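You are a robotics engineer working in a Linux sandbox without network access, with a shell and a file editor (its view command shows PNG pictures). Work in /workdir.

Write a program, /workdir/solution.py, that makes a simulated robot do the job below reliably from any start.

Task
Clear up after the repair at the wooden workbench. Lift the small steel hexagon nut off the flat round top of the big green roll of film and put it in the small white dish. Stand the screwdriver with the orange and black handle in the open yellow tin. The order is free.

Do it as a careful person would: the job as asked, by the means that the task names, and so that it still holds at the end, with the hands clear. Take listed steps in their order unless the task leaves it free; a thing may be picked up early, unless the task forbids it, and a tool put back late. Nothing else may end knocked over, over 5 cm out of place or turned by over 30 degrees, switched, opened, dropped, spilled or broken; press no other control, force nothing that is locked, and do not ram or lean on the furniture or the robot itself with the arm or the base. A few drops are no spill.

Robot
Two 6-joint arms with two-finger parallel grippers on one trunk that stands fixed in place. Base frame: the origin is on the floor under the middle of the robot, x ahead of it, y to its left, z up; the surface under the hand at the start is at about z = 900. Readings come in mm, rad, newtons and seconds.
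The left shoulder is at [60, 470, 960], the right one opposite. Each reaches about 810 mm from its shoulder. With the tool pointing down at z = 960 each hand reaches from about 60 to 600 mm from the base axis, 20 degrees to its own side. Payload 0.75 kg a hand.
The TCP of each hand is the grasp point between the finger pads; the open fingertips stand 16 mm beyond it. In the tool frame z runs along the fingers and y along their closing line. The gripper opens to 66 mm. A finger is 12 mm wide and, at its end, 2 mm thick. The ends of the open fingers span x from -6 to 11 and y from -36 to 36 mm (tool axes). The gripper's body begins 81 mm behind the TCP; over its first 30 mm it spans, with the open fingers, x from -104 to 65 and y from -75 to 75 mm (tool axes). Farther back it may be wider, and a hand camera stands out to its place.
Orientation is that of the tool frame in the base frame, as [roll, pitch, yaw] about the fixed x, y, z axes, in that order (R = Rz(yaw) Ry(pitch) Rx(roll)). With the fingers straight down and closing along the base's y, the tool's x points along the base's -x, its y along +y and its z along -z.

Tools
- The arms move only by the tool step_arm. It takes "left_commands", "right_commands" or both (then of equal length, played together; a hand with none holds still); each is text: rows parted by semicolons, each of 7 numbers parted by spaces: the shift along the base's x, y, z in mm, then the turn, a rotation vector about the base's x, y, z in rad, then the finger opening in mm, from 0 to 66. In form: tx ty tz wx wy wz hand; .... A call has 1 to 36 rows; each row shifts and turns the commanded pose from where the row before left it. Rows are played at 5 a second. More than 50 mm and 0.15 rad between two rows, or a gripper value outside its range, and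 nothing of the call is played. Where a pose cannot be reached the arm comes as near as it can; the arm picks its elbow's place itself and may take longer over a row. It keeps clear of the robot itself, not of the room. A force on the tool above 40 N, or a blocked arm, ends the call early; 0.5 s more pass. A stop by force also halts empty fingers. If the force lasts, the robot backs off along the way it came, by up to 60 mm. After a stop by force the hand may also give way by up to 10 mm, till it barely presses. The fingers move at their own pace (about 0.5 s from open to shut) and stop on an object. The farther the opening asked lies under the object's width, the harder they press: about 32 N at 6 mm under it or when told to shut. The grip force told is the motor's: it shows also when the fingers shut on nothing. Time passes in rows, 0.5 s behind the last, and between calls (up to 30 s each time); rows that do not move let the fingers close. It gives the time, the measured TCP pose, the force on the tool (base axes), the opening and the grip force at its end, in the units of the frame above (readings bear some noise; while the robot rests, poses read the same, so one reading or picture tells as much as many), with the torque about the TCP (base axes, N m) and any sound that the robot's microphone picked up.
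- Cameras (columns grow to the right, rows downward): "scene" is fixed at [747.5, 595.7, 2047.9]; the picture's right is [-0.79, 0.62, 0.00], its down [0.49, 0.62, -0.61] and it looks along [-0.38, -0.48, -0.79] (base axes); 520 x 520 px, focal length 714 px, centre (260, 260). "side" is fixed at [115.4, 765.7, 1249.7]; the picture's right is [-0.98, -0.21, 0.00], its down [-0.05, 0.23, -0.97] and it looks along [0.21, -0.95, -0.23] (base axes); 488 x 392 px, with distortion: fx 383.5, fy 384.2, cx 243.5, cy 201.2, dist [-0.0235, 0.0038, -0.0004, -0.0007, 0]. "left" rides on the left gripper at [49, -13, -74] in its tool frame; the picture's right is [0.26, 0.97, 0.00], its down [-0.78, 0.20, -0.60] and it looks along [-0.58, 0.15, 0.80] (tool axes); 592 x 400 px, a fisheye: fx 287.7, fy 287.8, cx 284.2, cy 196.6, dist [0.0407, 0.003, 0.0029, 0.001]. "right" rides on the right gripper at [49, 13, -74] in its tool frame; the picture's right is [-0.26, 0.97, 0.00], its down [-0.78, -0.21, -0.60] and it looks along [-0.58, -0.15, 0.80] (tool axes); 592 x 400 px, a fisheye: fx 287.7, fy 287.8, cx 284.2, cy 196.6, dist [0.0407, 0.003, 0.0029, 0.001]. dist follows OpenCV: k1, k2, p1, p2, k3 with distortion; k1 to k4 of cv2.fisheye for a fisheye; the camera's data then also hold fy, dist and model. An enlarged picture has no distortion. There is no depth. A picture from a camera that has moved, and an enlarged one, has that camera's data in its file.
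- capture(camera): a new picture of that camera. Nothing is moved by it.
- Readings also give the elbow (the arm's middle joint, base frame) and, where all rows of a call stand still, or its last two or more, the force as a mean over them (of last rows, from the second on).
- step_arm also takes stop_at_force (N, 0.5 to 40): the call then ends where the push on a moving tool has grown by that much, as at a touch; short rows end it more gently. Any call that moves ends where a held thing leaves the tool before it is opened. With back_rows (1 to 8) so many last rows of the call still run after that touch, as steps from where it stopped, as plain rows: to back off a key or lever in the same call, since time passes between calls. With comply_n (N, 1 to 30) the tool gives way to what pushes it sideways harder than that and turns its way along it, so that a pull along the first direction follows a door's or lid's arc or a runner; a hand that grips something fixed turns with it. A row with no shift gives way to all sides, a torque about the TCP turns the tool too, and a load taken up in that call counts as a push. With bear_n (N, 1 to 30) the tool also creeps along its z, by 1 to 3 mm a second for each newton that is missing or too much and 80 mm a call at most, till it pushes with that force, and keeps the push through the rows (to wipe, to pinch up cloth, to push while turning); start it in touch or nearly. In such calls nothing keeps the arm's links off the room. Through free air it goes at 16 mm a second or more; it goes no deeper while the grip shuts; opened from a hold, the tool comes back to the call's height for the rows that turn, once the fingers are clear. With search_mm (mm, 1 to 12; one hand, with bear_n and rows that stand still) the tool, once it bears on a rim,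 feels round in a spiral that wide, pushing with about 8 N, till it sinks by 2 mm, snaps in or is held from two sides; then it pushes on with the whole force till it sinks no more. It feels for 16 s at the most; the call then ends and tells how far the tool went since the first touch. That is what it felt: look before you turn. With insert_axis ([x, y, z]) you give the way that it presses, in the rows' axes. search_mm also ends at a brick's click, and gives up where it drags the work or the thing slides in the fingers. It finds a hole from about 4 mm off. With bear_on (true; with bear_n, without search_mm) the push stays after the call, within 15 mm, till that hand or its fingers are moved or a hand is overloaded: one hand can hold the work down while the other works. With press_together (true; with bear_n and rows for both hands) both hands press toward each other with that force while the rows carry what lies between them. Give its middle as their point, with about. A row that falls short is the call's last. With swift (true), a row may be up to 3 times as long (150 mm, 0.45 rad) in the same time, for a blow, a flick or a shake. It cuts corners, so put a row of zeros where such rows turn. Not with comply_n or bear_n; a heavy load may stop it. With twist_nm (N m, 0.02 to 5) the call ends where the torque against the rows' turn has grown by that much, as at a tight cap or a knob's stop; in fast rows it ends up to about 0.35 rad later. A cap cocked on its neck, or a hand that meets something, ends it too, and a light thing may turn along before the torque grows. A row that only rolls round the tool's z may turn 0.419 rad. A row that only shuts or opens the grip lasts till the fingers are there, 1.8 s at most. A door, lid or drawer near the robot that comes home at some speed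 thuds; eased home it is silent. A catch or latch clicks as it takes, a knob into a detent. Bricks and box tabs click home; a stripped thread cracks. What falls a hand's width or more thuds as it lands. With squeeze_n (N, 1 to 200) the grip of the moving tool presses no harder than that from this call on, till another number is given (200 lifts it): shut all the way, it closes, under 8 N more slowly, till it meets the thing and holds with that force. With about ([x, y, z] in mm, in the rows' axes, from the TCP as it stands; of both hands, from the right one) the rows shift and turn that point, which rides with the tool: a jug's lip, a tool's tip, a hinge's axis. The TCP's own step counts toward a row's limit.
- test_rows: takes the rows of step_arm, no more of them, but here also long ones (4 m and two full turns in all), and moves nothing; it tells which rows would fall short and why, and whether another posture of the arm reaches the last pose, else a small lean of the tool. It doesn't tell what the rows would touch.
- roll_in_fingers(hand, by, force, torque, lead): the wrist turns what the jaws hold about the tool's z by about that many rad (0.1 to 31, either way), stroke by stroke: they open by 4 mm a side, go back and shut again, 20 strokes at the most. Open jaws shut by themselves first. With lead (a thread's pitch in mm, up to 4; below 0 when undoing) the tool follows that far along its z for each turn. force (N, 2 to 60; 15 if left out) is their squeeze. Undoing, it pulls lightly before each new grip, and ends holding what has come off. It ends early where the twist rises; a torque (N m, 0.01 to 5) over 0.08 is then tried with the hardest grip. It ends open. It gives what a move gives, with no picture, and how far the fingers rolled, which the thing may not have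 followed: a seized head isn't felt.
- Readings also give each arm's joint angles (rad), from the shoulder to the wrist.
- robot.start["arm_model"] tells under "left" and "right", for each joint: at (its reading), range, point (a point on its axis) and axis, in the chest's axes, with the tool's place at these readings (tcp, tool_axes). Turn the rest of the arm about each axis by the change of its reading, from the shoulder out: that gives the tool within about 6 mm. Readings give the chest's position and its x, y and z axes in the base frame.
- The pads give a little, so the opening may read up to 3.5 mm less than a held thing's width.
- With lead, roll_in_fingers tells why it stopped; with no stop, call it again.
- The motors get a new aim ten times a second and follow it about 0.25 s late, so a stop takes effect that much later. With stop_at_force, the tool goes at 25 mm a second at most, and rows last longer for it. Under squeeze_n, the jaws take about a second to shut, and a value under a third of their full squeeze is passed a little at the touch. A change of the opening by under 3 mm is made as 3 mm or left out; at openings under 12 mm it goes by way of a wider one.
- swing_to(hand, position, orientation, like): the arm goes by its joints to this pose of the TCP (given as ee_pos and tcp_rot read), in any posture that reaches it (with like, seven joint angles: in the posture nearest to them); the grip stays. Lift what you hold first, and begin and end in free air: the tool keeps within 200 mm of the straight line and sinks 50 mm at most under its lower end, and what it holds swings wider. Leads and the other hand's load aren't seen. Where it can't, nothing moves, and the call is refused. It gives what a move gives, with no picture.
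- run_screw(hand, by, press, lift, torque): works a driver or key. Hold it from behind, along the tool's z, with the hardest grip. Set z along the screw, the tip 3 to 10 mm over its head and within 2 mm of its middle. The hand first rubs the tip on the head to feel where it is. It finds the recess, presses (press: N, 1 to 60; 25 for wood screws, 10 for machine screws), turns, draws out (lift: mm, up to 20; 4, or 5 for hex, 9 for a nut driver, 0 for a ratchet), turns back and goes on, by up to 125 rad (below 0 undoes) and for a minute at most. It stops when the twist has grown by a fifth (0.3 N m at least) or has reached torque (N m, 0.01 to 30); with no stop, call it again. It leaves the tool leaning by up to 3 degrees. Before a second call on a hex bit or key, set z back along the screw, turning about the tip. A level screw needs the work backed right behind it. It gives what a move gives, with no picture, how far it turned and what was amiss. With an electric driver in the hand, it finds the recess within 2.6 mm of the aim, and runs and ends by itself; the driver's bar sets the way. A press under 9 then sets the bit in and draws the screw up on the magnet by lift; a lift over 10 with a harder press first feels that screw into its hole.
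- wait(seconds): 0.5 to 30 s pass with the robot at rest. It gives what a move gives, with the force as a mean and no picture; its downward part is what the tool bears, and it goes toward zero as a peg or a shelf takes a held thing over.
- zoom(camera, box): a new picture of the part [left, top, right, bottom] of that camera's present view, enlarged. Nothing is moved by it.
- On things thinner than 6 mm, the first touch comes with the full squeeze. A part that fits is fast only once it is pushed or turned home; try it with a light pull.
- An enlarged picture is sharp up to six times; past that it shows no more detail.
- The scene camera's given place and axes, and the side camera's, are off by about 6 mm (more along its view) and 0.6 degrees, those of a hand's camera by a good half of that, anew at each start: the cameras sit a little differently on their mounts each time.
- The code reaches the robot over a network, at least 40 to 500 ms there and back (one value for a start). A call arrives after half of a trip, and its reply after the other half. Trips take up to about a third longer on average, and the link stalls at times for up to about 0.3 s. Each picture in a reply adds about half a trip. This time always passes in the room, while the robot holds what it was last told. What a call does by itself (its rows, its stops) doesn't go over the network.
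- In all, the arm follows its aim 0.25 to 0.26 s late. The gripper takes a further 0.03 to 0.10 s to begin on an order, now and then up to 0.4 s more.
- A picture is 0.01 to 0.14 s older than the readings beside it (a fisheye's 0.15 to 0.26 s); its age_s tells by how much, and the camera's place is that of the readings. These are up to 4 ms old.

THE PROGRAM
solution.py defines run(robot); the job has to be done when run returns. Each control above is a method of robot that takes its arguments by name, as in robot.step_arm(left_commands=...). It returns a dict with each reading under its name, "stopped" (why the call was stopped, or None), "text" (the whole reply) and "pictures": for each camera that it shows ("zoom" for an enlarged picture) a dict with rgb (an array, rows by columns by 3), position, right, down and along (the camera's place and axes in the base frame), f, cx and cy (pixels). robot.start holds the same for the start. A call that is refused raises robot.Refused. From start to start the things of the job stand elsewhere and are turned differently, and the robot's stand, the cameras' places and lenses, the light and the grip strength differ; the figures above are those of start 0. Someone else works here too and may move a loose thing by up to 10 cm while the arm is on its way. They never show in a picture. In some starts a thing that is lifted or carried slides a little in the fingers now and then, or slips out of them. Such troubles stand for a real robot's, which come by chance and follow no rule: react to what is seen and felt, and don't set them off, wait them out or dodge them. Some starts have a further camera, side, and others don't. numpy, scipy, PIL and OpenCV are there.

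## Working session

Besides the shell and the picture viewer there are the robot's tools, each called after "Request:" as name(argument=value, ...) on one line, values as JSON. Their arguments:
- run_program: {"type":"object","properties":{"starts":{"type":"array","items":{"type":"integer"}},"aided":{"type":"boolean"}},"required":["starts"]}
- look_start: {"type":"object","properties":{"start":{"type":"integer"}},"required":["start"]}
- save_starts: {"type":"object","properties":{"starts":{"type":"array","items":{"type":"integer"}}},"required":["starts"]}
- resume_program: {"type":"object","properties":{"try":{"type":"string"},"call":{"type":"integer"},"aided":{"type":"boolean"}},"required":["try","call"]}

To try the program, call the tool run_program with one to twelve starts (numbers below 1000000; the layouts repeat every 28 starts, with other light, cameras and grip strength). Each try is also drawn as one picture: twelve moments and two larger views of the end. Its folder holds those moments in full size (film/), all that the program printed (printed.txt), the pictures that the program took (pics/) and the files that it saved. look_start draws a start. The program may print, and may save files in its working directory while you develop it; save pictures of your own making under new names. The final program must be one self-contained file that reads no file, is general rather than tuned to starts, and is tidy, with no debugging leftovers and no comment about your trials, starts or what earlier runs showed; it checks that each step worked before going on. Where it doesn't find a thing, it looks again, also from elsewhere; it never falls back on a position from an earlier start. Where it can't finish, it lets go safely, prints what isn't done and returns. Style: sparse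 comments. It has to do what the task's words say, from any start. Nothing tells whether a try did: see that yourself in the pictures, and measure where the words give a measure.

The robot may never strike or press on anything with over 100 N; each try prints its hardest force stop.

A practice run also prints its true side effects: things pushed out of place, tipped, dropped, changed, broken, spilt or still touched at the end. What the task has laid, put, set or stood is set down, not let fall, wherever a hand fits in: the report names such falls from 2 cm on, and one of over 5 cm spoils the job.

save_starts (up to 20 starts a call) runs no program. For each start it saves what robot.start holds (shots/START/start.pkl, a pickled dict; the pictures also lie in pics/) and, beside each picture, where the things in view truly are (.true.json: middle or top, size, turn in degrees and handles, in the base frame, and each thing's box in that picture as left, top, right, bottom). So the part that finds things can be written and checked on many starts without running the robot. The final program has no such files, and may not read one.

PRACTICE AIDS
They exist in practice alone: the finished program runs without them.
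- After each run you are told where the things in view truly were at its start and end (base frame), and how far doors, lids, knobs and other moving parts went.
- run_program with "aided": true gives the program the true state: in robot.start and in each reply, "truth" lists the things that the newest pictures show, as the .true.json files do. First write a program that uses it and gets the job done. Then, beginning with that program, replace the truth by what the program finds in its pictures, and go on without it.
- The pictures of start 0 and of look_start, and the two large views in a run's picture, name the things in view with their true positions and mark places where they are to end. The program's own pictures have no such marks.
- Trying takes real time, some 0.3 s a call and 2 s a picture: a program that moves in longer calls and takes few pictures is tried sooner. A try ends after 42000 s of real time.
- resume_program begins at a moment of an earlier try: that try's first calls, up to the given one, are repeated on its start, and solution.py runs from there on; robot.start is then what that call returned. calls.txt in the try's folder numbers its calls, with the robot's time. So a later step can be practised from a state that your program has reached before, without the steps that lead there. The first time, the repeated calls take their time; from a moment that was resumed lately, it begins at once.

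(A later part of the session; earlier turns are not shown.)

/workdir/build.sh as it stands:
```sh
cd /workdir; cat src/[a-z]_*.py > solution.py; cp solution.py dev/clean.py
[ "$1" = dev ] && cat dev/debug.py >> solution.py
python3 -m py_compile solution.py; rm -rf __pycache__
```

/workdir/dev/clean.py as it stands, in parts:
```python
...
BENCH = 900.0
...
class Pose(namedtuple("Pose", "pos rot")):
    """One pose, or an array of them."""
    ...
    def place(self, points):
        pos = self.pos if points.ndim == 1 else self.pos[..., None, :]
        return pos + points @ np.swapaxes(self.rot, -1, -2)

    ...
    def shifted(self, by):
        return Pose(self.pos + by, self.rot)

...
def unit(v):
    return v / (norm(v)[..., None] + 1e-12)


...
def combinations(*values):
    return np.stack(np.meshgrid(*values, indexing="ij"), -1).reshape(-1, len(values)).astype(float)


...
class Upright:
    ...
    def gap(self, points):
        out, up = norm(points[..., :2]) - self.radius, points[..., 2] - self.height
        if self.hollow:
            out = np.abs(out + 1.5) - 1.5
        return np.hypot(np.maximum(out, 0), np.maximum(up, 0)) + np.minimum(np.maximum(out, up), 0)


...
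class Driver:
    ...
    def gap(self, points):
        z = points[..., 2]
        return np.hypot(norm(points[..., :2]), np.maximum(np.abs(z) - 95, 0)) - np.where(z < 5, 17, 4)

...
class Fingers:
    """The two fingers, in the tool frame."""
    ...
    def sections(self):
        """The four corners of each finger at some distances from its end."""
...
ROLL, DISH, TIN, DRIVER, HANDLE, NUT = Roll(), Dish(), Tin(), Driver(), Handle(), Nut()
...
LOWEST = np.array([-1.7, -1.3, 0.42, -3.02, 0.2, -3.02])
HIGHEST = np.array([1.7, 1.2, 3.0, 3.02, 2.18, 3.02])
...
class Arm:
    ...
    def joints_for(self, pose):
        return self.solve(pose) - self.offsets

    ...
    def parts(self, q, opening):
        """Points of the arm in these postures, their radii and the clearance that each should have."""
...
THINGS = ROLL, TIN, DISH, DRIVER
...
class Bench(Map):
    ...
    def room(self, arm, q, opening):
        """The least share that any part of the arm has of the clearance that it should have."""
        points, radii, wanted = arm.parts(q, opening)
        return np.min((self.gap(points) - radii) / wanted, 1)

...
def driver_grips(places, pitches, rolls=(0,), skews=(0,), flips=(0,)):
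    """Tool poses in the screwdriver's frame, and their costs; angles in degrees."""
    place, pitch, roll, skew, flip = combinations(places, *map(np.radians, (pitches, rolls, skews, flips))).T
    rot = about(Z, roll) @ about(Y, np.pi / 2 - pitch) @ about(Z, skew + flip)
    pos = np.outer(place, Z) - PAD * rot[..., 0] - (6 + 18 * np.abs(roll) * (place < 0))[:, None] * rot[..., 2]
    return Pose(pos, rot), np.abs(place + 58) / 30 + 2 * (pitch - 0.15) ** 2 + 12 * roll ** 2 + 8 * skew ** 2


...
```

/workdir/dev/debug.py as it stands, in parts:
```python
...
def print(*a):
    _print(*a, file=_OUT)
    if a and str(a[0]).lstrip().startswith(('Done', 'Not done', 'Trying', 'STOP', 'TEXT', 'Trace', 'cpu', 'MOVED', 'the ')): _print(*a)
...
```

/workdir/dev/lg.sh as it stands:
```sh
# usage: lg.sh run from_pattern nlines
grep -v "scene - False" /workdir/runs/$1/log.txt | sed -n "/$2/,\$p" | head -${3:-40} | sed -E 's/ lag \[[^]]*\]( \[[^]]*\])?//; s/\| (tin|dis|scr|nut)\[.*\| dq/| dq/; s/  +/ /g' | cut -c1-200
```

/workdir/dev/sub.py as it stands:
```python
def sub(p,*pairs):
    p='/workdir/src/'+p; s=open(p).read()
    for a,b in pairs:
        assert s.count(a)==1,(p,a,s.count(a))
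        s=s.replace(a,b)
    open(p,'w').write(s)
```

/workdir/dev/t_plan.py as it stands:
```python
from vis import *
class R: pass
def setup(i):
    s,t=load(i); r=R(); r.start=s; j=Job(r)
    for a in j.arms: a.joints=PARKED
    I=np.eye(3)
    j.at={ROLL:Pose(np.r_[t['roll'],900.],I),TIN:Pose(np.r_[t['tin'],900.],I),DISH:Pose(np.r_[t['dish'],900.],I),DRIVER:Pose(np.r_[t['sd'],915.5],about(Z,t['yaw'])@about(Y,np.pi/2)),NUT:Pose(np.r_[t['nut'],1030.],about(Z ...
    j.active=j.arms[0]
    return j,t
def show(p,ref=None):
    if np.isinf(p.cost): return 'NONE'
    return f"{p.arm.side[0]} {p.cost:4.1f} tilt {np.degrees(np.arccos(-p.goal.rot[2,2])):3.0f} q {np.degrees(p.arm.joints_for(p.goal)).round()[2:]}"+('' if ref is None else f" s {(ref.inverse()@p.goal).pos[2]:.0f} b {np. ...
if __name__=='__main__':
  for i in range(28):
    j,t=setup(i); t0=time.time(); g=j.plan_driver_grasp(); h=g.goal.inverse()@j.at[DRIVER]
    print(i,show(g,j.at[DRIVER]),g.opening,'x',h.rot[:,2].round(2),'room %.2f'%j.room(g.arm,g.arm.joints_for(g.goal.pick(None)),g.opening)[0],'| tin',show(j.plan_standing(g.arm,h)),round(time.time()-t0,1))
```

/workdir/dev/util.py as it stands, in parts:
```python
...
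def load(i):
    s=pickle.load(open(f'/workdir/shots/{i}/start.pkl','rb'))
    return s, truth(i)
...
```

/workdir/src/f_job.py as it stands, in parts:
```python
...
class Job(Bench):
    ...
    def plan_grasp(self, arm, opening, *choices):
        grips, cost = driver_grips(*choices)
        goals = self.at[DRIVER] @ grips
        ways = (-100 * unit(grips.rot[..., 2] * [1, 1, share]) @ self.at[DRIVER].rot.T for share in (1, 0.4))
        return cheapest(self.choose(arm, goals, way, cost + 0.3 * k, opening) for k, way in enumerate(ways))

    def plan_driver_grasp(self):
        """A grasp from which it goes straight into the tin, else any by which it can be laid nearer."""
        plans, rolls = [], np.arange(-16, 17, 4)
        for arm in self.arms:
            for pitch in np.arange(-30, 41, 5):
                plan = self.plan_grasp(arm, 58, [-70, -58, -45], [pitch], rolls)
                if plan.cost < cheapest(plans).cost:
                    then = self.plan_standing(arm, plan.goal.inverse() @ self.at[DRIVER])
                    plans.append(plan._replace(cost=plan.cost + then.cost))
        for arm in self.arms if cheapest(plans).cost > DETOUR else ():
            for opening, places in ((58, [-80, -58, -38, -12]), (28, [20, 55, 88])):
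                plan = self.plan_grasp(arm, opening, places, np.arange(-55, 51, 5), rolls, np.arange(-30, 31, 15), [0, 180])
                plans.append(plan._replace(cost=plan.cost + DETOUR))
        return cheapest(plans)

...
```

View /workdir/runs/019_start36/film.png

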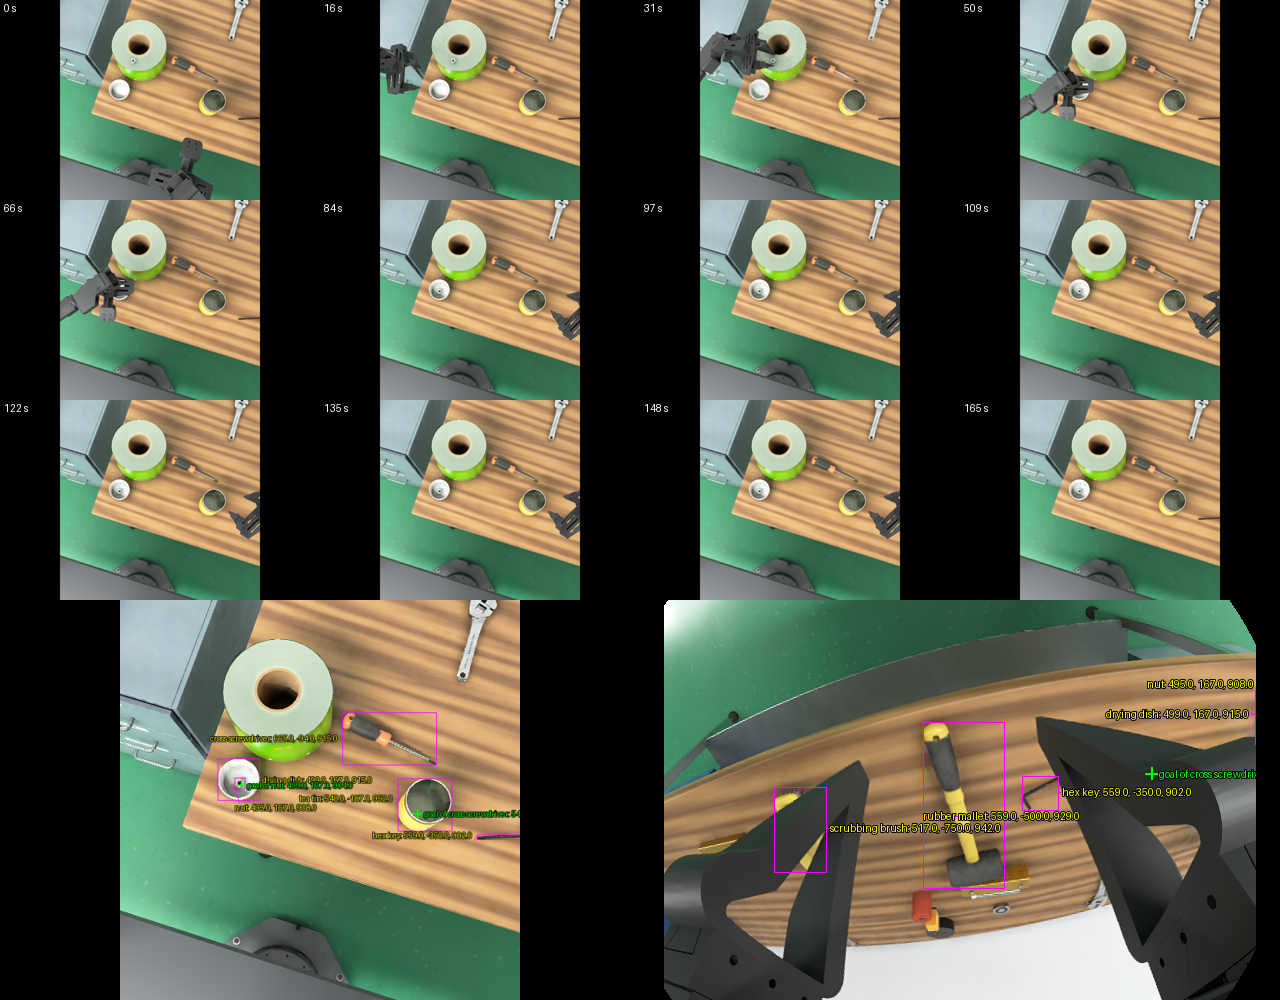

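```bash
cd /workdir/dev && cat vis.py | head -30; cat > t_36.py <<'EOF'
from t_plan import *
import pickle
L=pickle.load(open('../runs/019_start36/log.pkl','rb'))
j,t=setup(8)
names={s.name:s for s in (*THINGS,NUT)}
e=L[21]
j.at={names[k]:Pose(*v) for k,v in e['at'].items()}
arm=j.arms[1]; arm.offsets=e['offsets']; arm.mount=Pose(*e['mount'])
print({k.name:v.pos.round() for k,v in j.at.items()})
for opening,places in ((58,[-80,-58,-38,-12]),(24,[20,40,55,70,80,88,94])):
    ch=(places,np.arange(-75,76,5),np.arange(-32,33,4),np.arange(-45,46,7.5),[0,180])
    C=combinations(*ch)
    grips,cost=driver_grips(*ch); goals=j.at[DRIVER]@grips
    q=arm.joints_for(goals); m=np.minimum(q-LOWEST,HIGHEST-q)
    ok=m.min(1)>0.0
    print(opening,len(C),ok.sum())
    idx=np.flatnonzero(ok)
    P,rad,want=arm.parts(q[idx],opening)
    g=j.gap(P)-rad; room=(g/want)
    r=room.min(1); o=np.argsort(-r)[:12]
    for k in o:
        w=np.argmin(room[k]); print(C[idx[k]],'room %.2f'%r[k],'gap %.0f'%g[k,w],'pt',w,P[k,w].round(),'margin',m[idx[k]].round(2)[2:])
EOF
python3 t_36.py
```

```text
import sys; sys.path.insert(0,'/workdir')
from clean import *
from util import load,truth,grid
import pickle,glob,json,time
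np.set_printoptions(precision=2,suppress=True,linewidth=200)
def overlay(view,shape,f,im=None,sc=1,col=(0,0,255)):
    if im is None: im=cv2.resize(view.picture['rgb'][:,:,::-1],None,fx=sc,fy=sc,interpolation=cv2.INTER_CUBIC)
    at=view.correction(f.error).inverse()@f.pose
    for p in shape.outline(at.local(view.pose.pos)):
        for u in view.project(at.place(p[1])):
            if np.abs(u).max()<3000: cv2.circle(im,tuple(int(v) for v in u*sc),1,col,-1)
    return im
SHAPES=dict(roll=ROLL,dish=DISH,tin=TIN,sd=DRIVER)
{'film roll': array([663., 128., 900.]), 'tin': array([ 553., -190.,  900.]), 'screwdriver': array([670., -96., 915.]), 'dish': array([503., 164., 900.]), 'nut': array([499., 164., 904.])}
58 54808 1999
[-38.  -35.   32.   37.5 180. ] room 0.17 gap 4 pt 191 [ 572. -149. 1006.] margin [0.06 2.82 0.65 2.58]
[-38. -35.  32.  30. 180.] room 0.10 gap 3 pt 191 [ 575. -152. 1005.] margin [0.06 2.82 0.65 2.45]
[-12. -25.  32.  45. 180.] room 0.09 gap 2 pt 231 [ 579. -156.  960.] margin [0.05 3.   0.76 2.86]
[-12.  -30.   28.   37.5 180. ] room 0.07 gap 2 pt 233 [ 573. -153.  955.] margin [0.01 2.87 0.79 2.64]
[-12.  -25.   32.   37.5 180. ] room 0.07 gap 2 pt 231 [ 584. -161.  961.] margin [0.05 3.   0.76 2.73]
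[-38.  -35.   32.   22.5 180. ] room 0.06 gap 2 pt 191 [ 577. -155. 1005.] margin [0.06 2.82 0.64 2.31]
[-12. -30.  28.  45. 180.] room 0.06 gap 2 pt 231 [ 585. -163.  957.] margin [0.01 2.87 0.79 2.77]
[-12. -25.  32.  30. 180.] room 0.05 gap 1 pt 233 [ 572. -152.  956.] margin [0.06 3.   0.76 2.6 ]
[-12. -30.  28.  15. 180.] room 0.01 gap 0 pt 197 [ 573. -154.  992.] margin [0.03 2.87 0.78 2.25]
[-12. -60.  16.  30. 180.] room 0.01 gap 0 pt 118 [ 568. -152.  963.] margin [0.13 2.02 0.76 1.96]
[-12. -35.  28.  45. 180.] room 0.00 gap 0 pt 231 [ 588. -169.  950.] margin [0.17 2.74 0.67 2.65]
[-38. -35.  32.  15. 180.] room 0.00 gap 0 pt 196 [ 562. -150.  997.] margin [0.07 2.82 0.64 2.18]
24 95914 19745
[ 88. -50.  -4. -30. 180.] room 0.45 gap 11 pt 87 [ 570. -240.  959.] margin [0.08 2.18 0.84 1.25]
[ 94.  -50.   -4.  -22.5 180. ] room 0.42 gap 10 pt 87 [ 569. -239.  967.] margin [0.11 2.17 0.84 1.36]
[ 94. -50.  -4. -30. 180.] room 0.41 gap 0 pt 3 [ 644. -186.  900.] margin [0.12 2.17 0.85 1.22]
[ 94. -55.  -8.  15. 180.] room 0.40 gap 10 pt 103 [ 585. -230.  988.] margin [0.05 2.07 0.81 2.03]
[ 94.  -50.    0.  -22.5 180. ] room 0.36 gap 9 pt 87 [ 565. -238.  962.] margin [0.25 2.17 0.93 1.26]
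[ 94.  -55.   -8.   -7.5 180. ] room 0.31 gap 8 pt 232 [ 645. -288.  908.] margin [0.08 2.07 0.81 1.63]
[ 94.  -55.   -8.    7.5 180. ] room 0.28 gap 7 pt 87 [ 588. -223.  998.] margin [0.06 2.07 0.81 1.9 ]
[ 94. -55.  -8.   0. 180.] room 0.25 gap 6 pt 87 [ 582. -228.  991.] margin [0.07 2.07 0.81 1.76]
[ 88. -55.  -8.  15. 180.] room 0.25 gap 6 pt 103 [ 586. -224.  988.] margin [0.   2.08 0.8  2.06]
[ 94. -55.  -8. -15. 180.] room 0.24 gap 6 pt 234 [ 629. -288.  906.] margin [0.09 2.07 0.82 1.49]
[ 88. -55.  -8. -15. 180.] room 0.24 gap 6 pt 87 [ 575. -232.  975.] margin [0.04 2.08 0.81 1.52]
[ 88.  -60.   -4.   22.5 180. ] room 0.23 gap 6 pt 232 [ 615. -274.  906.] margin [0.25 1.96 0.92 1.97]
```

```bash
cd /workdir/dev && cat > t_36b.py <<'EOF'
from t_plan import *
import pickle
L=pickle.load(open('../runs/019_start36/log.pkl','rb'))
j,t=setup(8)
names={s.name:s for s in (*THINGS,NUT)}
for n in (21,25,29,45):
  e=L[n]
  j.at={names[k]:Pose(*v) for k,v in e['at'].items()}
  arm=j.arms[1]; arm.offsets=e['offsets']; arm.mount=Pose(*e['mount'])
  for ch in ([88],[-50],[-4],[-30],[180]),([88],[-50],[0],[-30],[180]),([94],[-55],[-8],[15],[180]):
    grips,cost=driver_grips(*ch); goals=j.at[DRIVER]@grips
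    for share in (1,.4):
        way=-100 * unit(grips.rot[..., 2] * [1, 1, share]) @ j.at[DRIVER].rot.T
        out=[]
        for by in (0,.25,.5,1):
            q=arm.joints_for(goals.shifted(by*way)); P,rad,want=arm.parts(q,28); g=j.gap(P)-rad; w=np.argmin(g[0]/want)
            out.append('m%.2f r%.2f(%d)'%(np.minimum(q-LOWEST,HIGHEST-q).min(),(g[0]/want)[w],w))
        print(n,ch,share,*out)
EOF
python3 t_36b.py; python3 -c "
import sys; sys.path.insert(0,'.')
from util import load
s,t=load(8); print(s['arm_model']['right'])"
```

```text
21 ([88], [-50], [-4], [-30], [180]) 1 m0.08 r-0.19(3) m0.14 r1.17(87) m0.18 r1.81(234) m0.20 r3.04(238)
21 ([88], [-50], [-4], [-30], [180]) 0.4 m0.08 r-0.19(3) m0.05 r0.87(87) m-0.00 r1.30(87) m-0.24 r2.22(238)
21 ([88], [-50], [0], [-30], [180]) 1 m0.18 r-1.04(3) m0.24 r1.12(87) m0.29 r1.72(139) m0.37 r3.11(234)
21 ([88], [-50], [0], [-30], [180]) 0.4 m0.18 r-1.04(3) m0.22 r0.80(87) m0.22 r1.21(25) m0.14 r2.58(87)
21 ([94], [-55], [-8], [15], [180]) 1 m0.05 r-0.12(39) m0.12 r1.06(232) m0.15 r1.62(232) m0.17 r2.75(232)
21 ([94], [-55], [-8], [15], [180]) 0.4 m0.05 r-0.12(39) m0.01 r0.86(103) m-0.07 r1.60(119) m-0.24 r2.07(238)
25 ([88], [-50], [-4], [-30], [180]) 1 m0.06 r-0.40(3) m0.13 r1.16(234) m0.16 r1.79(234) m0.19 r3.02(238)
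25 ([88], [-50], [-4], [-30], [180]) 0.4 m0.06 r-0.40(3) m0.03 r0.94(87) m-0.03 r1.37(87) m-0.24 r2.22(238)
25 ([88], [-50], [0], [-30], [180]) 1 m0.17 r-1.25(3) m0.23 r1.18(87) m0.28 r1.80(139) m0.35 r3.09(234)
25 ([88], [-50], [0], [-30], [180]) 0.4 m0.17 r-1.25(3) m0.21 r0.87(87) m0.20 r1.28(87) m0.12 r2.62(87)
25 ([94], [-55], [-8], [15], [180]) 1 m0.03 r-0.35(39) m0.10 r1.05(232) m0.13 r1.61(232) m0.15 r2.73(232)
25 ([94], [-55], [-8], [15], [180]) 0.4 m0.03 r-0.35(39) m-0.01 r0.94(103) m-0.10 r1.67(119) m-0.24 r2.06(238)
29 ([88], [-50], [-4], [-30], [180]) 1 m0.05 r-0.59(3) m0.12 r1.14(234) m0.16 r1.77(234) m0.18 r2.99(238)
29 ([88], [-50], [-4], [-30], [180]) 0.4 m0.05 r-0.59(3) m0.02 r0.97(87) m-0.04 r1.40(87) m-0.24 r2.21(238)
29 ([88], [-50], [0], [-30], [180]) 1 m0.17 r-1.44(3) m0.23 r1.17(234) m0.28 r1.80(234) m0.35 r3.07(234)
29 ([88], [-50], [0], [-30], [180]) 0.4 m0.17 r-1.44(3) m0.21 r0.90(87) m0.20 r1.31(87) m0.12 r2.63(87)
29 ([94], [-55], [-8], [15], [180]) 1 m0.02 r-0.55(39) m0.09 r1.03(232) m0.13 r1.59(232) m0.14 r2.70(232)
29 ([94], [-55], [-8], [15], [180]) 0.4 m0.02 r-0.55(39) m-0.02 r0.97(103) m-0.13 r1.70(119) m-0.24 r2.05(238)
45 ([88], [-50], [-4], [-30], [180]) 1 m0.04 r-1.41(3) m0.11 r1.06(234) m0.15 r1.69(234) m0.18 r2.94(234)
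45 ([88], [-50], [-4], [-30], [180]) 0.4 m0.04 r-1.41(3) m0.02 r1.00(87) m-0.05 r1.43(87) m-0.23 r2.19(238)
45 ([88], [-50], [0], [-30], [180]) 1 m0.17 r-2.26(3) m0.23 r1.09(234) m0.28 r1.72(234) m0.35 r2.97(234)
45 ([88], [-50], [0], [-30], [180]) 0.4 m0.17 r-2.26(3) m0.21 r0.92(87) m0.20 r1.34(87) m0.12 r2.63(87)
45 ([94], [-55], [-8], [15], [180]) 1 m0.00 r-1.41(39) m0.08 r0.95(232) m0.11 r1.50(232) m0.13 r2.60(232)
45 ([94], [-55], [-8], [15], [180]) 0.4 m0.00 r-1.41(39) m-0.04 r0.99(103) m-0.19 r1.72(119) m-0.23 r2.03(238)
{'at': [1.04126, 0.32917, 0.0, 0.65223, 0.00017, 2.17102, 1.03987], 'range': [[-3.05433, 3.05433], [-1.81514, 1.22173], [0.0, 0.0], [0.03491, 3.10669], [-3.05433, 3.05433], [-1.8326, 2.19911], [-3.05433, 3.05433]], 'point': [[60.0, -470.0, -48.0], [60.0, -470.0, 0.0], [60.0, -470.0, 0.0], [137.4, -337.7, 264.6], [221.4, -194.2, 375.8], [263.4, -122.5, 431.4], [262.8, -123.4, 326.7]], 'axis': [[0.0, 0.0, 1.0], [-0.8631, 0.5051, 0.0], [0.0, 0.0, 0.0], [-0.8631, 0.5051, 0.0], [0.4199, 0.7174, 0.5559], [-0.8631, 0.505, 0.0002], [-0.0056, -0.0092, -0.9999]], 'slides': [False, False, False, False, False, False, False], 'tcp': [262.4, -124.3, 231.7], 'tool_axes': [[-1.0, -0.0008, 0.0048], [-0.0008, 1.0, -0.0092], [-0.0048, -0.0092, -0.9999]]}
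```

```bash
cd /workdir/dev && cat > /tmp/p.py <<'EOF'
import sys; sys.path.insert(0,'/workdir/dev')
from sub import sub
sub('f_job.py',
 ('''        goals = self.at[DRIVER] @ grips
        ways''','''        goals = self.at[DRIVER] @ grips
        lowest = goals.place(Fingers(opening).sections()[:, 0].reshape(-1, 3))[..., 2].min(1)
        goals = goals.shifted(np.outer(np.clip(BENCH + 2 - lowest, 0, 4), Z))
        ways'''),
 ('''np.arange(-30, 31, 15), [0, 180])''','''np.arange(-30, 31, 10), [0, 180])'''))
EOF
python3 /tmp/p.py && cd .. && sh build.sh dev && cd dev && cat > t_36c.py <<'EOF'
from t_plan import *
import pickle
L=pickle.load(open('../runs/019_start36/log.pkl','rb'))
j,t=setup(8)
names={s.name:s for s in (*THINGS,NUT)}
for n in (21,25,29,45):
  e=L[n]
  j.at={names[k]:Pose(*v) for k,v in e['at'].items()}
  arm=j.arms[1]; arm.offsets=e['offsets']; arm.mount=Pose(*e['mount'])
  t0=time.time(); g=j.plan_driver_grasp(); print(show(g,j.at[DRIVER]), j.at[DRIVER].pos, j.at[DRIVER].rot[:,2]*100, time.time()-t0)
EOF
python3 t_36c.py; python3 t_plan.py
```

```text
r 22.5 tilt  46 q [38. 42. 70. 73.] s 94 b -45 [669.63 -95.99 915.34] [-16.42 -98.64  -0.8 ] 0.48192310333251953
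r 20.5 tilt  46 q [43. 43. 65. 69.] s 94 b -45 [670.42 -96.52 915.27] [-16.39 -98.64  -0.96] 0.4872117042541504
r 19.2 tilt  46 q [43. 43. 65. 69.] s 94 b -45 [670.51 -96.58 915.24] [-16.16 -98.68  -1.15] 0.4838528633117676
r 19.7 tilt  51 q [  35.   49.   72. -107.] s 91 b -50 [670.92 -97.2  915.21] [-15.67 -98.74  -2.06] 0.4788649082183838
0 r  4.3 tilt  22 q [  37.   -8.   71. -111.] s -39 b -15 58 x [-0.97  0.   -0.26] room 2.00 | tin r  1.1 tilt  91 q [  94. -102.   72.  -42.] 0.4
1 r  1.2 tilt  13 q [  56.   -4.   72. -122.] s -53 b -10 58 x [-0.98  0.   -0.17] room 1.88 | tin r  0.4 tilt  80 q [98. 90. 68. 63.] 0.4
2 r  0.7 tilt  15 q [ 64. -14.  75.  71.] s -56 b 15 58 x [-0.97 -0.    0.26] room 1.08 | tin r  0.3 tilt  55 q [94. 56. 82. 78.] 0.7
3 l  1.0 tilt  20 q [94. -7. 48. 18.] s -57 b 20 58 x [-0.94  0.    0.34] room 1.89 | tin l  0.7 tilt  85 q [63. 97. 43. 61.] 0.6
4 r  1.1 tilt   5 q [ 65.   3.  76. 147.] s -54 b -5 58 x [-1.    0.   -0.09] room 2.09 | tin r  0.5 tilt  78 q [ 73. -89.  43. -70.] 0.6
5 r  1.1 tilt  35 q [ 74. -33.  52.  64.] s -59 b 35 58 x [-0.82  0.    0.57] room 1.04 | tin r  0.4 tilt  75 q [107.  96.  45.  66.] 0.2
6 r  0.8 tilt  30 q [ 54. -10.  54.  20.] s -58 b 30 58 x [-0.87 -0.    0.5 ] room 1.67 | tin r  0.3 tilt  80 q [118.  87.  77.  58.] 0.2
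7 l  2.1 tilt  38 q [ 49.  37.  70. -47.] s -62 b 35 58 x [-0.82 -0.    0.57] room 1.00 | tin l  0.4 tilt  75 q [ 86. -90.  39. -77.] 0.2
8 r 19.5 tilt  46 q [46. 43. 62. 67.] s 94 b -45 28 x [-0.61 -0.35 -0.71] room 0.47 | tin NONE 0.5
9 r  0.6 tilt  15 q [ 88.  10.  58. -39.] s -56 b 15 58 x [-0.97 -0.    0.26] room 1.97 | tin r  0.4 tilt  95 q [ 94. 129.  52.  41.] 0.5
10 r  1.6 tilt  17 q [  65.  -17.   81. -112.] s -53 b -15 58 x [-0.97 -0.   -0.26] room 1.12 | tin r  0.5 tilt  85 q [102.  89.  82.  62.] 0.4
11 r  9.1 tilt  31 q [  48.  -19.   60. -125.] s -5 b -30 58 x [-0.87  0.   -0.5 ] room 1.22 | tin NONE 0.4
12 r  2.1 tilt  16 q [ 60.   9.  69. 159.] s -53 b -15 58 x [-0.97  0.   -0.26] room 1.95 | tin r  0.8 tilt  85 q [102.  97.  70.  55.] 0.4
13 r  1.1 tilt  16 q [ 78.  16.  72. -33.] s -56 b 10 58 x [-0.98 -0.    0.17] room 0.99 | tin r  0.3 tilt  60 q [88. 60. 87. 76.] 0.3
14 r  2.9 tilt  19 q [ 93. -19.  73. -15.] s -40 b -10 58 x [-0.98  0.   -0.17] room 0.86 | tin r  0.3 tilt  80 q [111.  92.  68.  59.] 0.5
15 r  0.7 tilt  11 q [60. -7. 74. 65.] s -56 b 10 58 x [-0.98 -0.    0.17] room 2.12 | tin r  0.3 tilt  60 q [90. 60. 87. 73.] 0.6
16 r  0.7 tilt  16 q [63. -8. 67. 17.] s -57 b 15 58 x [-0.97  0.    0.26] room 1.04 | tin r  0.3 tilt  95 q [92. 95. 91. 57.] 0.2
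17 l  1.2 tilt  21 q [50. -7. 66. 43.] s -58 b 20 58 x [-0.94  0.    0.34] room 1.72 | tin l  0.6 tilt  86 q [  90. -116.   42.  -66.] 0.3
18 r  0.5 tilt   5 q [115.   3.  59. -34.] s -55 b 5 58 x [-1.   -0.    0.09] room 2.05 | tin r  0.4 tilt  65 q [84. 69. 63. 85.] 0.5
19 r  2.0 tilt  22 q [ 47.  15.  71. -92.] s -58 b 15 58 x [-0.97  0.    0.26] room 1.12 | tin r  0.3 tilt  95 q [112. 101.  85.  49.] 0.3
20 l  5.7 tilt  29 q [ 30. -21.  74.  81.] s -47 b 25 58 x [-0.91 -0.    0.42] room 1.32 | tin l  0.4 tilt  84 q [ 104. -117.   46.  -53.] 0.1
21 r  6.1 tilt  22 q [  34.   -5.   72. -118.] s -39 b -15 58 x [-0.97 -0.   -0.26] room 0.76 | tin r  1.1 tilt  91 q [ 114. -109.   70.  -32.] 1.0
22 r  0.6 tilt   5 q [92. -5. 68. 71.] s -55 b 5 58 x [-1.    0.    0.09] room 2.11 | tin r  0.4 tilt  65 q [77. 67. 79. 81.] 0.6
23 r  1.2 tilt   6 q [ 68.  -6.  76. -76.] s -41 b -5 58 x [-1.    0.   -0.09] room 1.06 | tin r  0.3 tilt  75 q [110.  78.  81.  57.] 0.5
24 r  0.6 tilt  16 q [59. -7. 68. 43.] s -57 b 15 58 x [-0.97  0.    0.26] room 1.18 | tin r  0.3 tilt  55 q [92. 55. 86. 75.] 0.3
25 l  8.2 tilt  31 q [54. 29. 69. 94.] s -31 b -30 58 x [-0.87  0.   -0.5 ] room 1.06 | tin NONE 0.5
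26 r  1.5 tilt  13 q [ 59.   5.  71. 118.] s -53 b -10 58 x [-0.98 -0.   -0.17] room 2.13 | tin r  0.7 tilt  88 q [ 72. 102.  53.  51.] 0.4
27 r  2.0 tilt  19 q [  45.   -3.   69. -133.] s -52 b -15 58 x [-0.97 -0.   -0.26] room 2.00 | tin r  0.4 tilt  85 q [ 83. 111.  40.  58.] 0.2
```

Request:
run_program(starts=[36,17,18,19], aided=true)

```text
start 36: the program ran to its end; ended at 279 s after 187 calls; force stops 1, the hardest at 40 N; side effects: none; picture: runs/020_start36/film.png
truly, at the start (base frame, mm): nut middle [594.0, 130.0, 1034.0], turned -90.0 degrees; oven dish top [499.0, 167.0, 904.0], turned 167.0 degrees; cross screwdriver middle [665.0, -94.0, 915.0], turned -99.0 degrees; tea tin middle [548.0, -187.0, 952.0], turned 74.0 degrees
truly, at the end (base frame, mm): nut middle [509.0, 167.0, 908.0], turned -59.0 degrees; oven dish top [499.0, 167.0, 904.0], turned 167.0 degrees; cross screwdriver middle [667.0, -92.0, 915.0], turned -87.0 degrees; tea tin middle [548.0, -187.0, 952.0], turned 74.0 degrees; hex key middle [559.0, -350.0, 902.0], turned -70.0 degrees; scrubbing brush middle [517.0, -750.0, 942.0], turned 0.0 degrees; rubber mallet middle [559.0, -500.0, 929.0], turned 0.0 degrees; drying dish middle [499.0, 167.0, 915.0], turned 167.0 degrees
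Trying again: the nut isn't where it was
Done: the nut is in the dish
   STOP stopped in row 2 (right hand): the force on the tool passed its limit at 40 N (the readings are from after the stop); the commanded pose is now the measured one | ['left_contact_force: [4.9, 0.1, 5.6]', 'left_grip_force: 0.0', 'right_contact_force: [25.8, 6.8, 4.5]', 'right_grip_force: 0.0', 'stopped in row 2 (right hand): the force on the tool passed its limit at 40 N (the readings are from after the stop); the commanded pose is now the measured one']
Trying again: the right arm was stopped: stopped in row 2 (right hand): the force on the tool passed its limit at 40 N (the readings are from after the stop); the commanded pose is now the measured one
Trying again: the fingers have missed the screwdriver
Trying again: the right arm can't go straight there
Trying again: no hand gets at the screwdriver
Trying again: no hand gets at the screwdriver
Trying again: no hand gets at the screwdriver
Trying again: no hand gets at the screwdriver
Trying again: no hand gets at the screwdriver
Trying again: no hand gets at the screwdriver
Trying again: no hand gets at the screwdriver
Trying again: no hand gets at the screwdriver
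Trying again: no hand gets at the screwdriver
Not done: the screwdriver stands in the tin
cpu 12 clock 279.1

start 17: the program ran to its end; ended at 165 s after 121 calls; force stops 0; side effects: none; picture: runs/020_start17/film.png
truly, at the start (base frame, mm): nut middle [454.0, 230.0, 1034.0], turned -90.0 degrees; oven dish top [315.0, 170.0, 904.0], turned 174.0 degrees; cross screwdriver middle [485.0, -47.0, 915.0], turned -85.0 degrees; tea tin middle [364.0, -108.0, 952.0], turned -53.0 degrees; drying dish middle [315.0, 170.0, 915.0], turned 174.0 degrees; scrubbing brush middle [367.0, -650.0, 942.0], turned 0.0 degrees; rubber mallet middle [419.0, -400.0, 929.0], turned 0.0 degrees; film roll middle [519.0, 230.0, 965.0], turned -90.0 degrees; hex key middle [419.0, -250.0, 902.0], turned -70.0 degrees; seal jaw middle [619.0, -370.0, 920.0], turned -96.0 degrees; pull wheel middle [650.0, -540.0, 930.0], turned -96.0 degrees
truly, at the end (base frame, mm): nut middle [315.0, 169.0, 908.0], turned -104.0 degrees; oven dish top [315.0, 170.0, 904.0], turned 174.0 degrees; cross screwdriver middle [347.0, -98.0, 990.0], turned -36.0 degrees; tea tin middle [365.0, -108.0, 952.0], turned -53.0 degrees; scrubbing brush middle [367.0, -650.0, 942.0], turned 0.0 degrees; rubber mallet middle [419.0, -400.0, 929.0], turned 0.0 degrees; hex key middle [419.0, -250.0, 902.0], turned -70.0 degrees; film roll middle [519.0, 230.0, 965.0], turned -90.0 degrees; drying dish middle [315.0, 170.0, 915.0], turned 174.0 degrees; seal jaw middle [619.0, -370.0, 920.0], turned -96.0 degrees; pull wheel middle [650.0, -540.0, 930.0], turned -96.0 degrees
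     MOVED nut [ 459.3  226.8 1030. ] -> [ 458.3  226.8 1030. ]
Trying again: the nut has been moved
     MOVED nut [ 458.   225.7 1030. ] -> [ 458.   225.7 1030. ]
Trying again: the nut has been moved
Done: the nut is in the dish
     MOVED screwdriver [486.2 -50.1 915.5] -> [ 486.2 -139.1  915.5]
Trying again: the screwdriver has been moved
Done: the screwdriver stands in the tin
cpu 7 clock 165.1

start 18: the program ran to its end; ended at 168 s after 131 calls; force stops 0; side effects: none; picture: runs/020_start18/film.png
truly, at the start (base frame, mm): nut middle [485.0, 51.0, 1034.0], turned -90.0 degrees; oven dish top [276.0, 5.0, 904.0], turned -121.0 degrees; cross screwdriver middle [356.0, -201.0, 915.0], turned 69.0 degrees; tea tin middle [479.0, -140.0, 952.0], turned -93.0 degrees; drying dish middle [276.0, 5.0, 915.0], turned -121.0 degrees; hex key middle [450.0, -429.0, 902.0], turned -70.0 degrees; film roll middle [550.0, 51.0, 965.0], turned -90.0 degrees
truly, at the end (base frame, mm): nut middle [274.0, 6.0, 908.0], turned -78.0 degrees; oven dish top [276.0, 5.0, 904.0], turned -121.0 degrees; cross screwdriver middle [493.0, -140.0, 994.0], turned 180.0 degrees; tea tin middle [480.0, -140.0, 952.0], turned -93.0 degrees; hex key middle [450.0, -429.0, 902.0], turned -70.0 degrees; rubber mallet middle [450.0, -579.0, 929.0], turned 0.0 degrees; scrubbing brush middle [367.0, -800.0, 942.0], turned 0.0 degrees; seal jaw middle [650.0, -549.0, 920.0], turned -96.0 degrees
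Trying again: the nut isn't where it was
Done: the nut is in the dish
   STOP stopped in row 6 (right hand): the held thing left the tool; the commanded pose is now the measured one | ['left_contact_force: [0.0, -0.1, 0.6]', 'left_grip_force: 0.1', 'right_contact_force: [-3.2, -1.4, -1.5]', 'right_grip_force: 20.3']
Trying again: the right arm was stopped: stopped in row 6 (right hand): the held thing left the tool; the commanded pose is now the measured one
Done: the screwdriver stands in the tin
cpu 7 clock 167.6

start 19: the program ran to its end; ended at 150 s after 125 calls; force stops 1, the hardest at 43 N; side effects: none; picture: runs/020_start19/film.png
truly, at the start (base frame, mm): nut middle [450.0, 130.0, 1034.0], turned -90.0 degrees; oven dish top [313.0, 125.0, 904.0], turned -136.0 degrees; cross screwdriver middle [557.0, -87.0, 915.0], turned 115.0 degrees; tea tin middle [430.0, -148.0, 952.0], turned 90.0 degrees; drying dish middle [313.0, 125.0, 915.0], turned -136.0 degrees; film roll middle [515.0, 130.0, 965.0], turned -90.0 degrees; hex key middle [415.0, -350.0, 902.0], turned -70.0 degrees
truly, at the end (base frame, mm): nut middle [314.0, 125.0, 908.0], turned -91.0 degrees; oven dish top [313.0, 125.0, 904.0], turned -136.0 degrees; cross screwdriver middle [443.0, -148.0, 994.0], turned 177.0 degrees; tea tin middle [430.0, -148.0, 952.0], turned 90.0 degrees; hex key middle [415.0, -350.0, 902.0], turned -70.0 degrees; rubber mallet middle [415.0, -500.0, 929.0], turned 0.0 degrees; scrubbing brush middle [366.0, -750.0, 942.0], turned 0.0 degrees; seal jaw middle [615.0, -470.0, 920.0], turned -96.0 degrees; drying dish middle [313.0, 125.0, 915.0], turned -136.0 degrees
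Done: the nut is in the dish
   STOP stopped in row 2 (right hand): the force on the tool passed its limit at 43 N (the readings are from after the stop); the commanded pose is now the measured one | ['left_contact_force: [3.8, 0.9, 4.3]', 'left_grip_force: 0.0', 'right_contact_force: [-2.3, -2.1, 2.6]', 'right_grip_force: 1.0', 'stopped in row 2 (right hand): the force on the tool passed its limit at 43 N (the readings are from after the stop); the commanded pose is now the measured one']
Trying again: the right arm was stopped: stopped in row 2 (right hand): the force on the tool passed its limit at 43 N (the readings are from after the stop); the commanded pose is now the measured one
Done: the screwdriver stands in the tin
cpu 6 clock 149.7
```

```bash
cd /workdir; sh dev/lg.sh 020_start36 "take screwdriver" 42; echo; sh dev/lg.sh 020_start19 "take screwdriver" 26; echo;  sh dev/lg.sh 020_start17 "take nut" 30
```

```text
take screwdriver right cost 22.9 z [ 16. 70. -70.] x [-43. 69. 58.] rel [-6.2 1.5 94.3]
[103.5] grip 28 -> 28.1
[107.3] swing right to [ 8. 45. 46. 43. 77. 70.] left [-2.1 -0.5 3.6] w 28.1
[107.3] #31 right screwdriver True | tin 0.91/0.53 scre 0.91/0.32 | dq [-0.6 -0.7 0.2 1.1 -1.6 -1.6] tcp [ 638.9 -259.6 993.3]
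[110.8] move by [ 13.6 49.5 -52. ] x1 left [-0.6 -3.4 -5.1] w 28.1
[110.8] #33 right screwdriver True | tin 0.94/0.21 scre 0.96/0.23 | dq [-0.6 -0.8 0.2 1. -1.6 -1.6] tcp [ 651.7 -213.5 936.4]
[118.1] move by [ 5.6 23.7 -16.4] x5 left [ 2. -1.8 4.6] w 26.9
[118.1] #35 right screwdriver True | tin 1.00/0.17 scre 0.62/0.28 | dq [-0.6 -0.5 -0. 1. -1.5 -1.6] tcp [ 659.6 -191.5 923.7]
[125.1] move by [-1.8 2.1 -3.8] x5 left [ 1.6 -2.1 3.9] w 26.4
[125.1] #37 right screwdriver True | tin 1.00/0.17 scre 0.62/0.28 | dq [-0.6 -0.4 -0.1 1. -1.5 -1.6] tcp [ 659.4 -191.3 923.4]
 STOP stopped in row 2 (right hand): the force on the tool passed its limit at 40 N (the readings are from after the stop); the commanded pose is now the measured one | ['left_contact_force: [4.9, 0.1
Trying again: the right arm was stopped: stopped in row 2 (right hand): the force on the tool passed its limit at 40 N (the readings are from after the stop); the commanded pose is now the measured on
[135.1] move by [-18.5 -67.7 66.3] x1 left [2. 2.5 3.1] w 28.1
[136.9] grip 66 -> 66.0
[136.9] #38 scene tin True | film 0.95/1.00 dish 1.00/1.00 scre 0.98/1.00 tin 0.97/1.00 | tin[ 7.7 -1.8] scr[ 6.3 -1.5] dis[ 5.8 -1.3] nut[ 7.1 -2. ]
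[143.4] swing right to [ 19. 20. 49. 18. 90. 143.] left [-0.7 -2. 8.7] w 66.0
[143.4] #39 right tin True | fing 0.86/1.00 dish 1.00/0.35 scre 1.00/0.32 tin 0.91/1.00 | dq [-0.5 -0.4 -0.3 1.1 -1.6 -1.7] tcp [ 521.2 -248.8 1172.1]
 standing False ['0.00/1.00', '0.00/1.00', '0.00/0.91'] 
[143.4] #40 scene screwdriver True | film 0.95/1.00 tin 0.97/1.00 dish 1.00/1.00 scre 0.97/1.00 | tin[ 7.7 -1.6] scr[ 6.8 -1.4] dis[ 5.8 -1.2] nut[ 7.2 -1.9]
[146.4] swing right to [ 16. 28. 55. 32. 68. 133.] left [-1.1 -0.4 -1.5] w 66.0
[146.4] #41 right screwdriver True | fing 0.85/1.00 film 0.93/0.19 tin 0.88/0.82 dish 0.80/1.00 scre 0.93/1.00 | dq [-0.6 -0.4 -0.3 1.2 -1.4 -1.5] tcp [ 600.1 -219.3 1098.9]
take screwdriver right cost 20.8 z [ 12. 77. -63.] x [ 41. -62. -67.] rel [-10.1 -1.7 90.6]
[148.7] grip 28 -> 28.1
[161.1] swing right to [ 6. 48. 43. 49. 80. -110.] left [-0.1 0.4 1.1] w 28.1
[161.1] #43 right screwdriver True | film 0.57/0.60 tin 0.84/0.21 scre 0.51/0.96 | dq [-0.8 -0.1 -0.6 1.2 -1.3 -1.7] tcp [ 644.9 -262.4 986.4]
[164.2] move by [ 8.4 54.7 -44. ] x1 left [-1. -4.1 -1.1] w 28.1
[164.2] #45 right screwdriver True | film 0.30/0.54 tin 0.61/0.31 scre 0.52/0.62 | dq [-0.5 0.4 -0.8 1.5 -1.7 -2.3] tcp [ 652.8 -208.3 938.2]
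[169.2] move by [ 4.6 24.4 -15.3] x3 left [0.7 1.6 0.5] w 27.8
[169.2] #47 right screwdriver True | film 0.29/0.55 scre 0.54/0.59 | dq [-0.6 0.3 -0.8 1.5 -1.8 -2.3] tcp [ 658.5 -182.7 924.3]
[171.8] grip 0 -> 0.0
[173.5] grip 28 -> 27.8
Trying again: the fingers have missed the screwdriver
[176.1] move by [-13.4 -76.6 61.5] x1 left [ 1.5 2.1 -7.5] w 28.1
[178.3] grip 66 -> 66.0
[178.3] #48 scene tin True | film 0.95/1.00 dish 1.00/1.00 scre 0.95/1.00 tin 0.97/1.00 | tin[11.1 -0.7] scr[ 6.6 -1.4] dis[ 7. -0.4] nut[ 8. -0.9]
[184.2] swing right to [ 41. 19. 49. -20. 90. -141.] left [0.1 0.3 7.1] w 66.0
[184.2] #49 right tin True | fing 1.00/1.00 film 0.96/0.88 dish 0.97/0.60 scre 0.98/1.00 tin 0.94/1.00 | dq [-0.8 0.2 -0.9 1.5 -1.5 -2.3] tcp [ 491.8 -189.6 1170.4]
 standing False ['0.00/1.00', '0.00/1.00', '0.00/1.00', '0.00/1.00'] 
[184.2] #50 scene screwdriver True | film 0.95/1.00 tin 0.91/0.35 dish 1.00/1.00 scre 0.96/1.00 | tin[10.2 -0.9] scr[ 7.8 -0.6] dis[ 6.8 -0.8] nut[ 8. -1.1]
[187.2] swing right to [ 49. 31. 48. -36. 73. -127.] left [ 1. -1.5 2. ] w 66.0
[187.2] #51 right screwdriver True | film 0.93/0.92 tin 1.00/0.34 scre 0.99/1.00 | dq [-0.6 0. -0.7 1.6 -1.6 -2.1] tcp [ 532.8 -92.8 1102.8]
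take screwdriver right cost 24.9 z [ 18. 78. -60.] x [ 37. -62. -69.] rel [-10. -2.4 90.4]

take screwdriver right cost 1.9 z [ 14. 34. -93.] x [ 48. -84. -24.] rel [-11.3 3.2 -57.6]
[68.4] grip 58 -> 58.0
[80.3] swing right to [ 25. 38. 45. 14. 82. -93.] left [-0.5 -0.4 2.5] w 58.0
[80.3] #23 right screwdriver True | fing 0.97/1.00 film 0.97/1.00 tin 0.83/0.13 dish 0.56/0.62 scre 0.80/1.00 | dq [-0.3 -0.1 -1.1 0.8 1.1 1.1] tcp [ 563.8 -177.4 1023.9]
[82.9] move by [ 10.4 26.5 -68.4] x1 left [ 1.2 -2.4 -0. ] w 58.0
[82.9] #25 right screwdriver True | film 0.43/0.68 dish 0.68/0.57 scre 0.85/1.00 | dq [-0.2 0.1 -1.3 0.7 0.8 1.4] tcp [ 576.5 -152.5 954.4]
[88.6] move by [ 3.7 12.9 -26.8] x5 left [ 1.8 -1.8 2.9] w 58.4
[88.6] #27 right screwdriver True | film 0.64/0.32 dish 0.54/0.76 scre 0.79/1.00 | dq [-0.2 -0.1 -1. 0.7 0.6 1.3] tcp [ 581.9 -141.6 930.7]
[93.8] move by [-1.3 2.3 -3.1] x5 left [ 1.6 -2.1 3. ] w 58.4
[93.8] #29 right screwdriver True | film 0.65/0.31 dish 0.71/0.57 scre 0.82/1.00 | dq [-0.2 -0.1 -0.9 0.7 0.5 1.2] tcp [ 582.2 -141.3 930.5]
 STOP stopped in row 2 (right hand): the force on the tool passed its limit at 43 N (the readings are from after the stop); the commanded pose is now the measured one | ['left_contact_force: [3.8, 0.9
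Trying again: the right arm was stopped: stopped in row 2 (right hand): the force on the tool passed its limit at 43 N (the readings are from after the stop); the commanded pose is now the measured on
[101.4] move by [-14.9 -31.7 90.1] x1 left [ 2.1 2.8 -0.6] w 58.0
[102.6] grip 66 -> 65.9
[102.6] #30 scene tin True | film 0.73/1.00 dish 0.98/1.00 scre 0.81/0.83 tin 0.94/0.68 | tin[0.6 0.5] scr[1.8 1.3] dis[-4.1 -0.3] nut[-2.6 -0.3]
[106.9] swing right to [ 53. 14. 54. -19. 98. -134.] left [3. 1.4 4.9] w 65.9
[106.9] #31 right tin True | film 0.98/0.90 scre 0.79/0.42 tin 1.00/1.00 | dq [-0.2 -0.2 -0.5 1. 0.2 0.7] tcp [ 386.4 -145.1 1173.5]
 standing False ['0.00/1.00', '0.00/0.87'] 
[106.9] #32 scene screwdriver True | film 0.75/1.00 tin 0.92/1.00 dish 0.98/1.00 scre 0.82/1.00 | tin[ 0.6 -0.7] scr[1.4 0. ] dis[-4.2 -1.6] nut[-2.7 -1.5]
[109.4] swing right to [ 45. 26. 54. -16. 75. -150.] left [-3.9 0.7 6. ] w 65.9
[109.4] #33 right screwdriver True | film 0.99/0.53 tin 0.90/1.00 scre 0.86/1.00 | dq [-0.2 -0.3 -0.3 1. 0.2 0.7] tcp [ 488.7 -103.9 1094. ]
take screwdriver right cost 1.7 z [ 14. 33. -93.] x [ 49. -84. -23.] rel [-11.2 3.2 -57.6]
[110.9] grip 58 -> 58.0
[114.7] swing right to [ 26. 39. 42. 13. 84. -93.] left [0.1 0.9 3.2] w 58.0
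[114.7] #35 right screwdriver True | film 0.96/1.00 tin 0.83/0.13 dish 0.73/0.56 scre 0.78/1.00 | dq [-0.4 -0.5 -0.2 0.9 -0.1 0.7] tcp [ 568.5 -175.3 1024.8]
[117.2] move by [ 8.6 24.5 -69.3] x1 left [ 1.2 -2.6 4.7] w 58.0

take nut left cost 0.4 z [ 0. -26. -97.] x [ 2. -97. 26.] rel [ 3.3 5.8 16.8]
[15.4] grip 40 -> 40.0
[17.7] swing left to [ -23. 17. 57. -13. 101. -116.] left [1. 0. 2.8] w 40.0
[17.7] #5 left nut False | film 0.78/0.54 dish 0.89/1.00 | dq [ 0.4 -0.1 -0.3 -1.4 -1.2 -0.5] tcp [ 460.3 254.3 1126.5]
 match_nut reach 15: 0.67 [ 459. 226.7 1030. ]
 nut fit 1.00/1.00 at [ 459.2 227.1 1030. ] err [ 5.2 -2.9 0. ] tcp [ 460.4 254.5 1126.4]
[20.2] move by [ -1.8 -14.5 -56.4] x1 left [ 1.1 0.2 -3. ] w 40.0
[20.2] #7 left nut False | film 0.66/0.32 dish 0.94/1.00 | dq [ 0.4 0. -0.4 -1.5 -1.2 -0.5] tcp [ 459.9 239.7 1066.6]
 match_nut reach 15: 0.62 [ 458.3 226.8 1030. ]
 MOVED nut [ 459.3 226.8 1030. ] -> [ 458.3 226.8 1030. ]
 nut fit 1.00/1.00 at [ 458.7 226.9 1030. ] err [ 4.7 -3.1 0. ] tcp [ 459.9 239.7 1066.5]
Trying again: the nut has been moved
[22.4] move by [-1.5 14.7 57.6] x1 left [-2.6 -0.6 -1.1] w 40.0
[24.6] grip 66 -> 66.0
[24.6] #8 scene dish True | film 0.95/0.85 tin 0.78/1.00 scre 0.95/1.00 dish 1.00/1.00 | tin[ 3.4 -4.1] scr[ 3.7 -3.7] dis[ 6.3 -2.5] nut[ 4.6 -3.1]
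[26.9] swing left to [-39. 5. 78. -13. 96. -99.] left [2. 1.8 3.5] w 66.0
[26.9] #9 left dish True | fing 0.88/1.00 film 0.98/0.32 scre 0.91/0.31 dish 1.00/1.00 | dq [ 0.2 0. -0.4 -1.2 -1. -0.8] tcp [ 334.7 190.7 1102.8]
 match_nut reach 30: 0.29 [299.7 146.7 904. ]
[26.9] #10 scene nut False | film 0.94/0.91 tin 0.81/1.00 dish 1.00/1.00 scre 0.96/1.00 | tin[ 3.1 -4.5] scr[ 3.4 -3.8] dis[ 5.2 -3.2] nut[ 3.7 -3.8]
[30.7] swing left to [ -22. 7. 56. -12. 100. -146.] left [-0.7 -0.1 -0.9] w 66.0
[30.7] #11 left nut False | fing 0.64/1.00 film 0.96/0.67 tin 0.94/0.34 dish 1.00/0.81 | dq [ 0.1 -0.1 -0.4 -1.3 -1. -0.8] tcp [ 433.4 266.4 1202.7]
 match_nut reach 96: 0.74 [ 458.6 226.4 1030. ]
 nut fit 1.00/1.00 at [ 458. 225.9 1030. ] err [ 4. -4.1 0. ] tcp [ 433.3 266.2 1202.7]
take nut left cost 0.6 z [ 8. -15. -98.] x [ 45. -87. 17.] rel [ 3.7 4.2 17. ]
[32.5] grip 40 -> 40.0
[34.0] swing left to [ -28. 15. 59. -4. 100. -146.] left [2.4 0.5 5. ] w 40.0
[34.0] #13 left nut False | film 0.90/0.49 dish 0.85/1.00 | dq [ 0. 0. -0.5 -1.2 -1. -0.9] tcp [ 451.6 243.3 1130.6]
 match_nut reach 15: 0.70 [ 458. 225.7 1030. ]
 MOVED nut [ 458. 225.7 1030. ] -> [ 458. 225.7 1030. ]
 nut fit 1.00/1.00 at [ 457.9 225.6 1030.1] err [ 3.9 -4.4 0.1] tcp [ 451.6 243.2 1130.6]
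```

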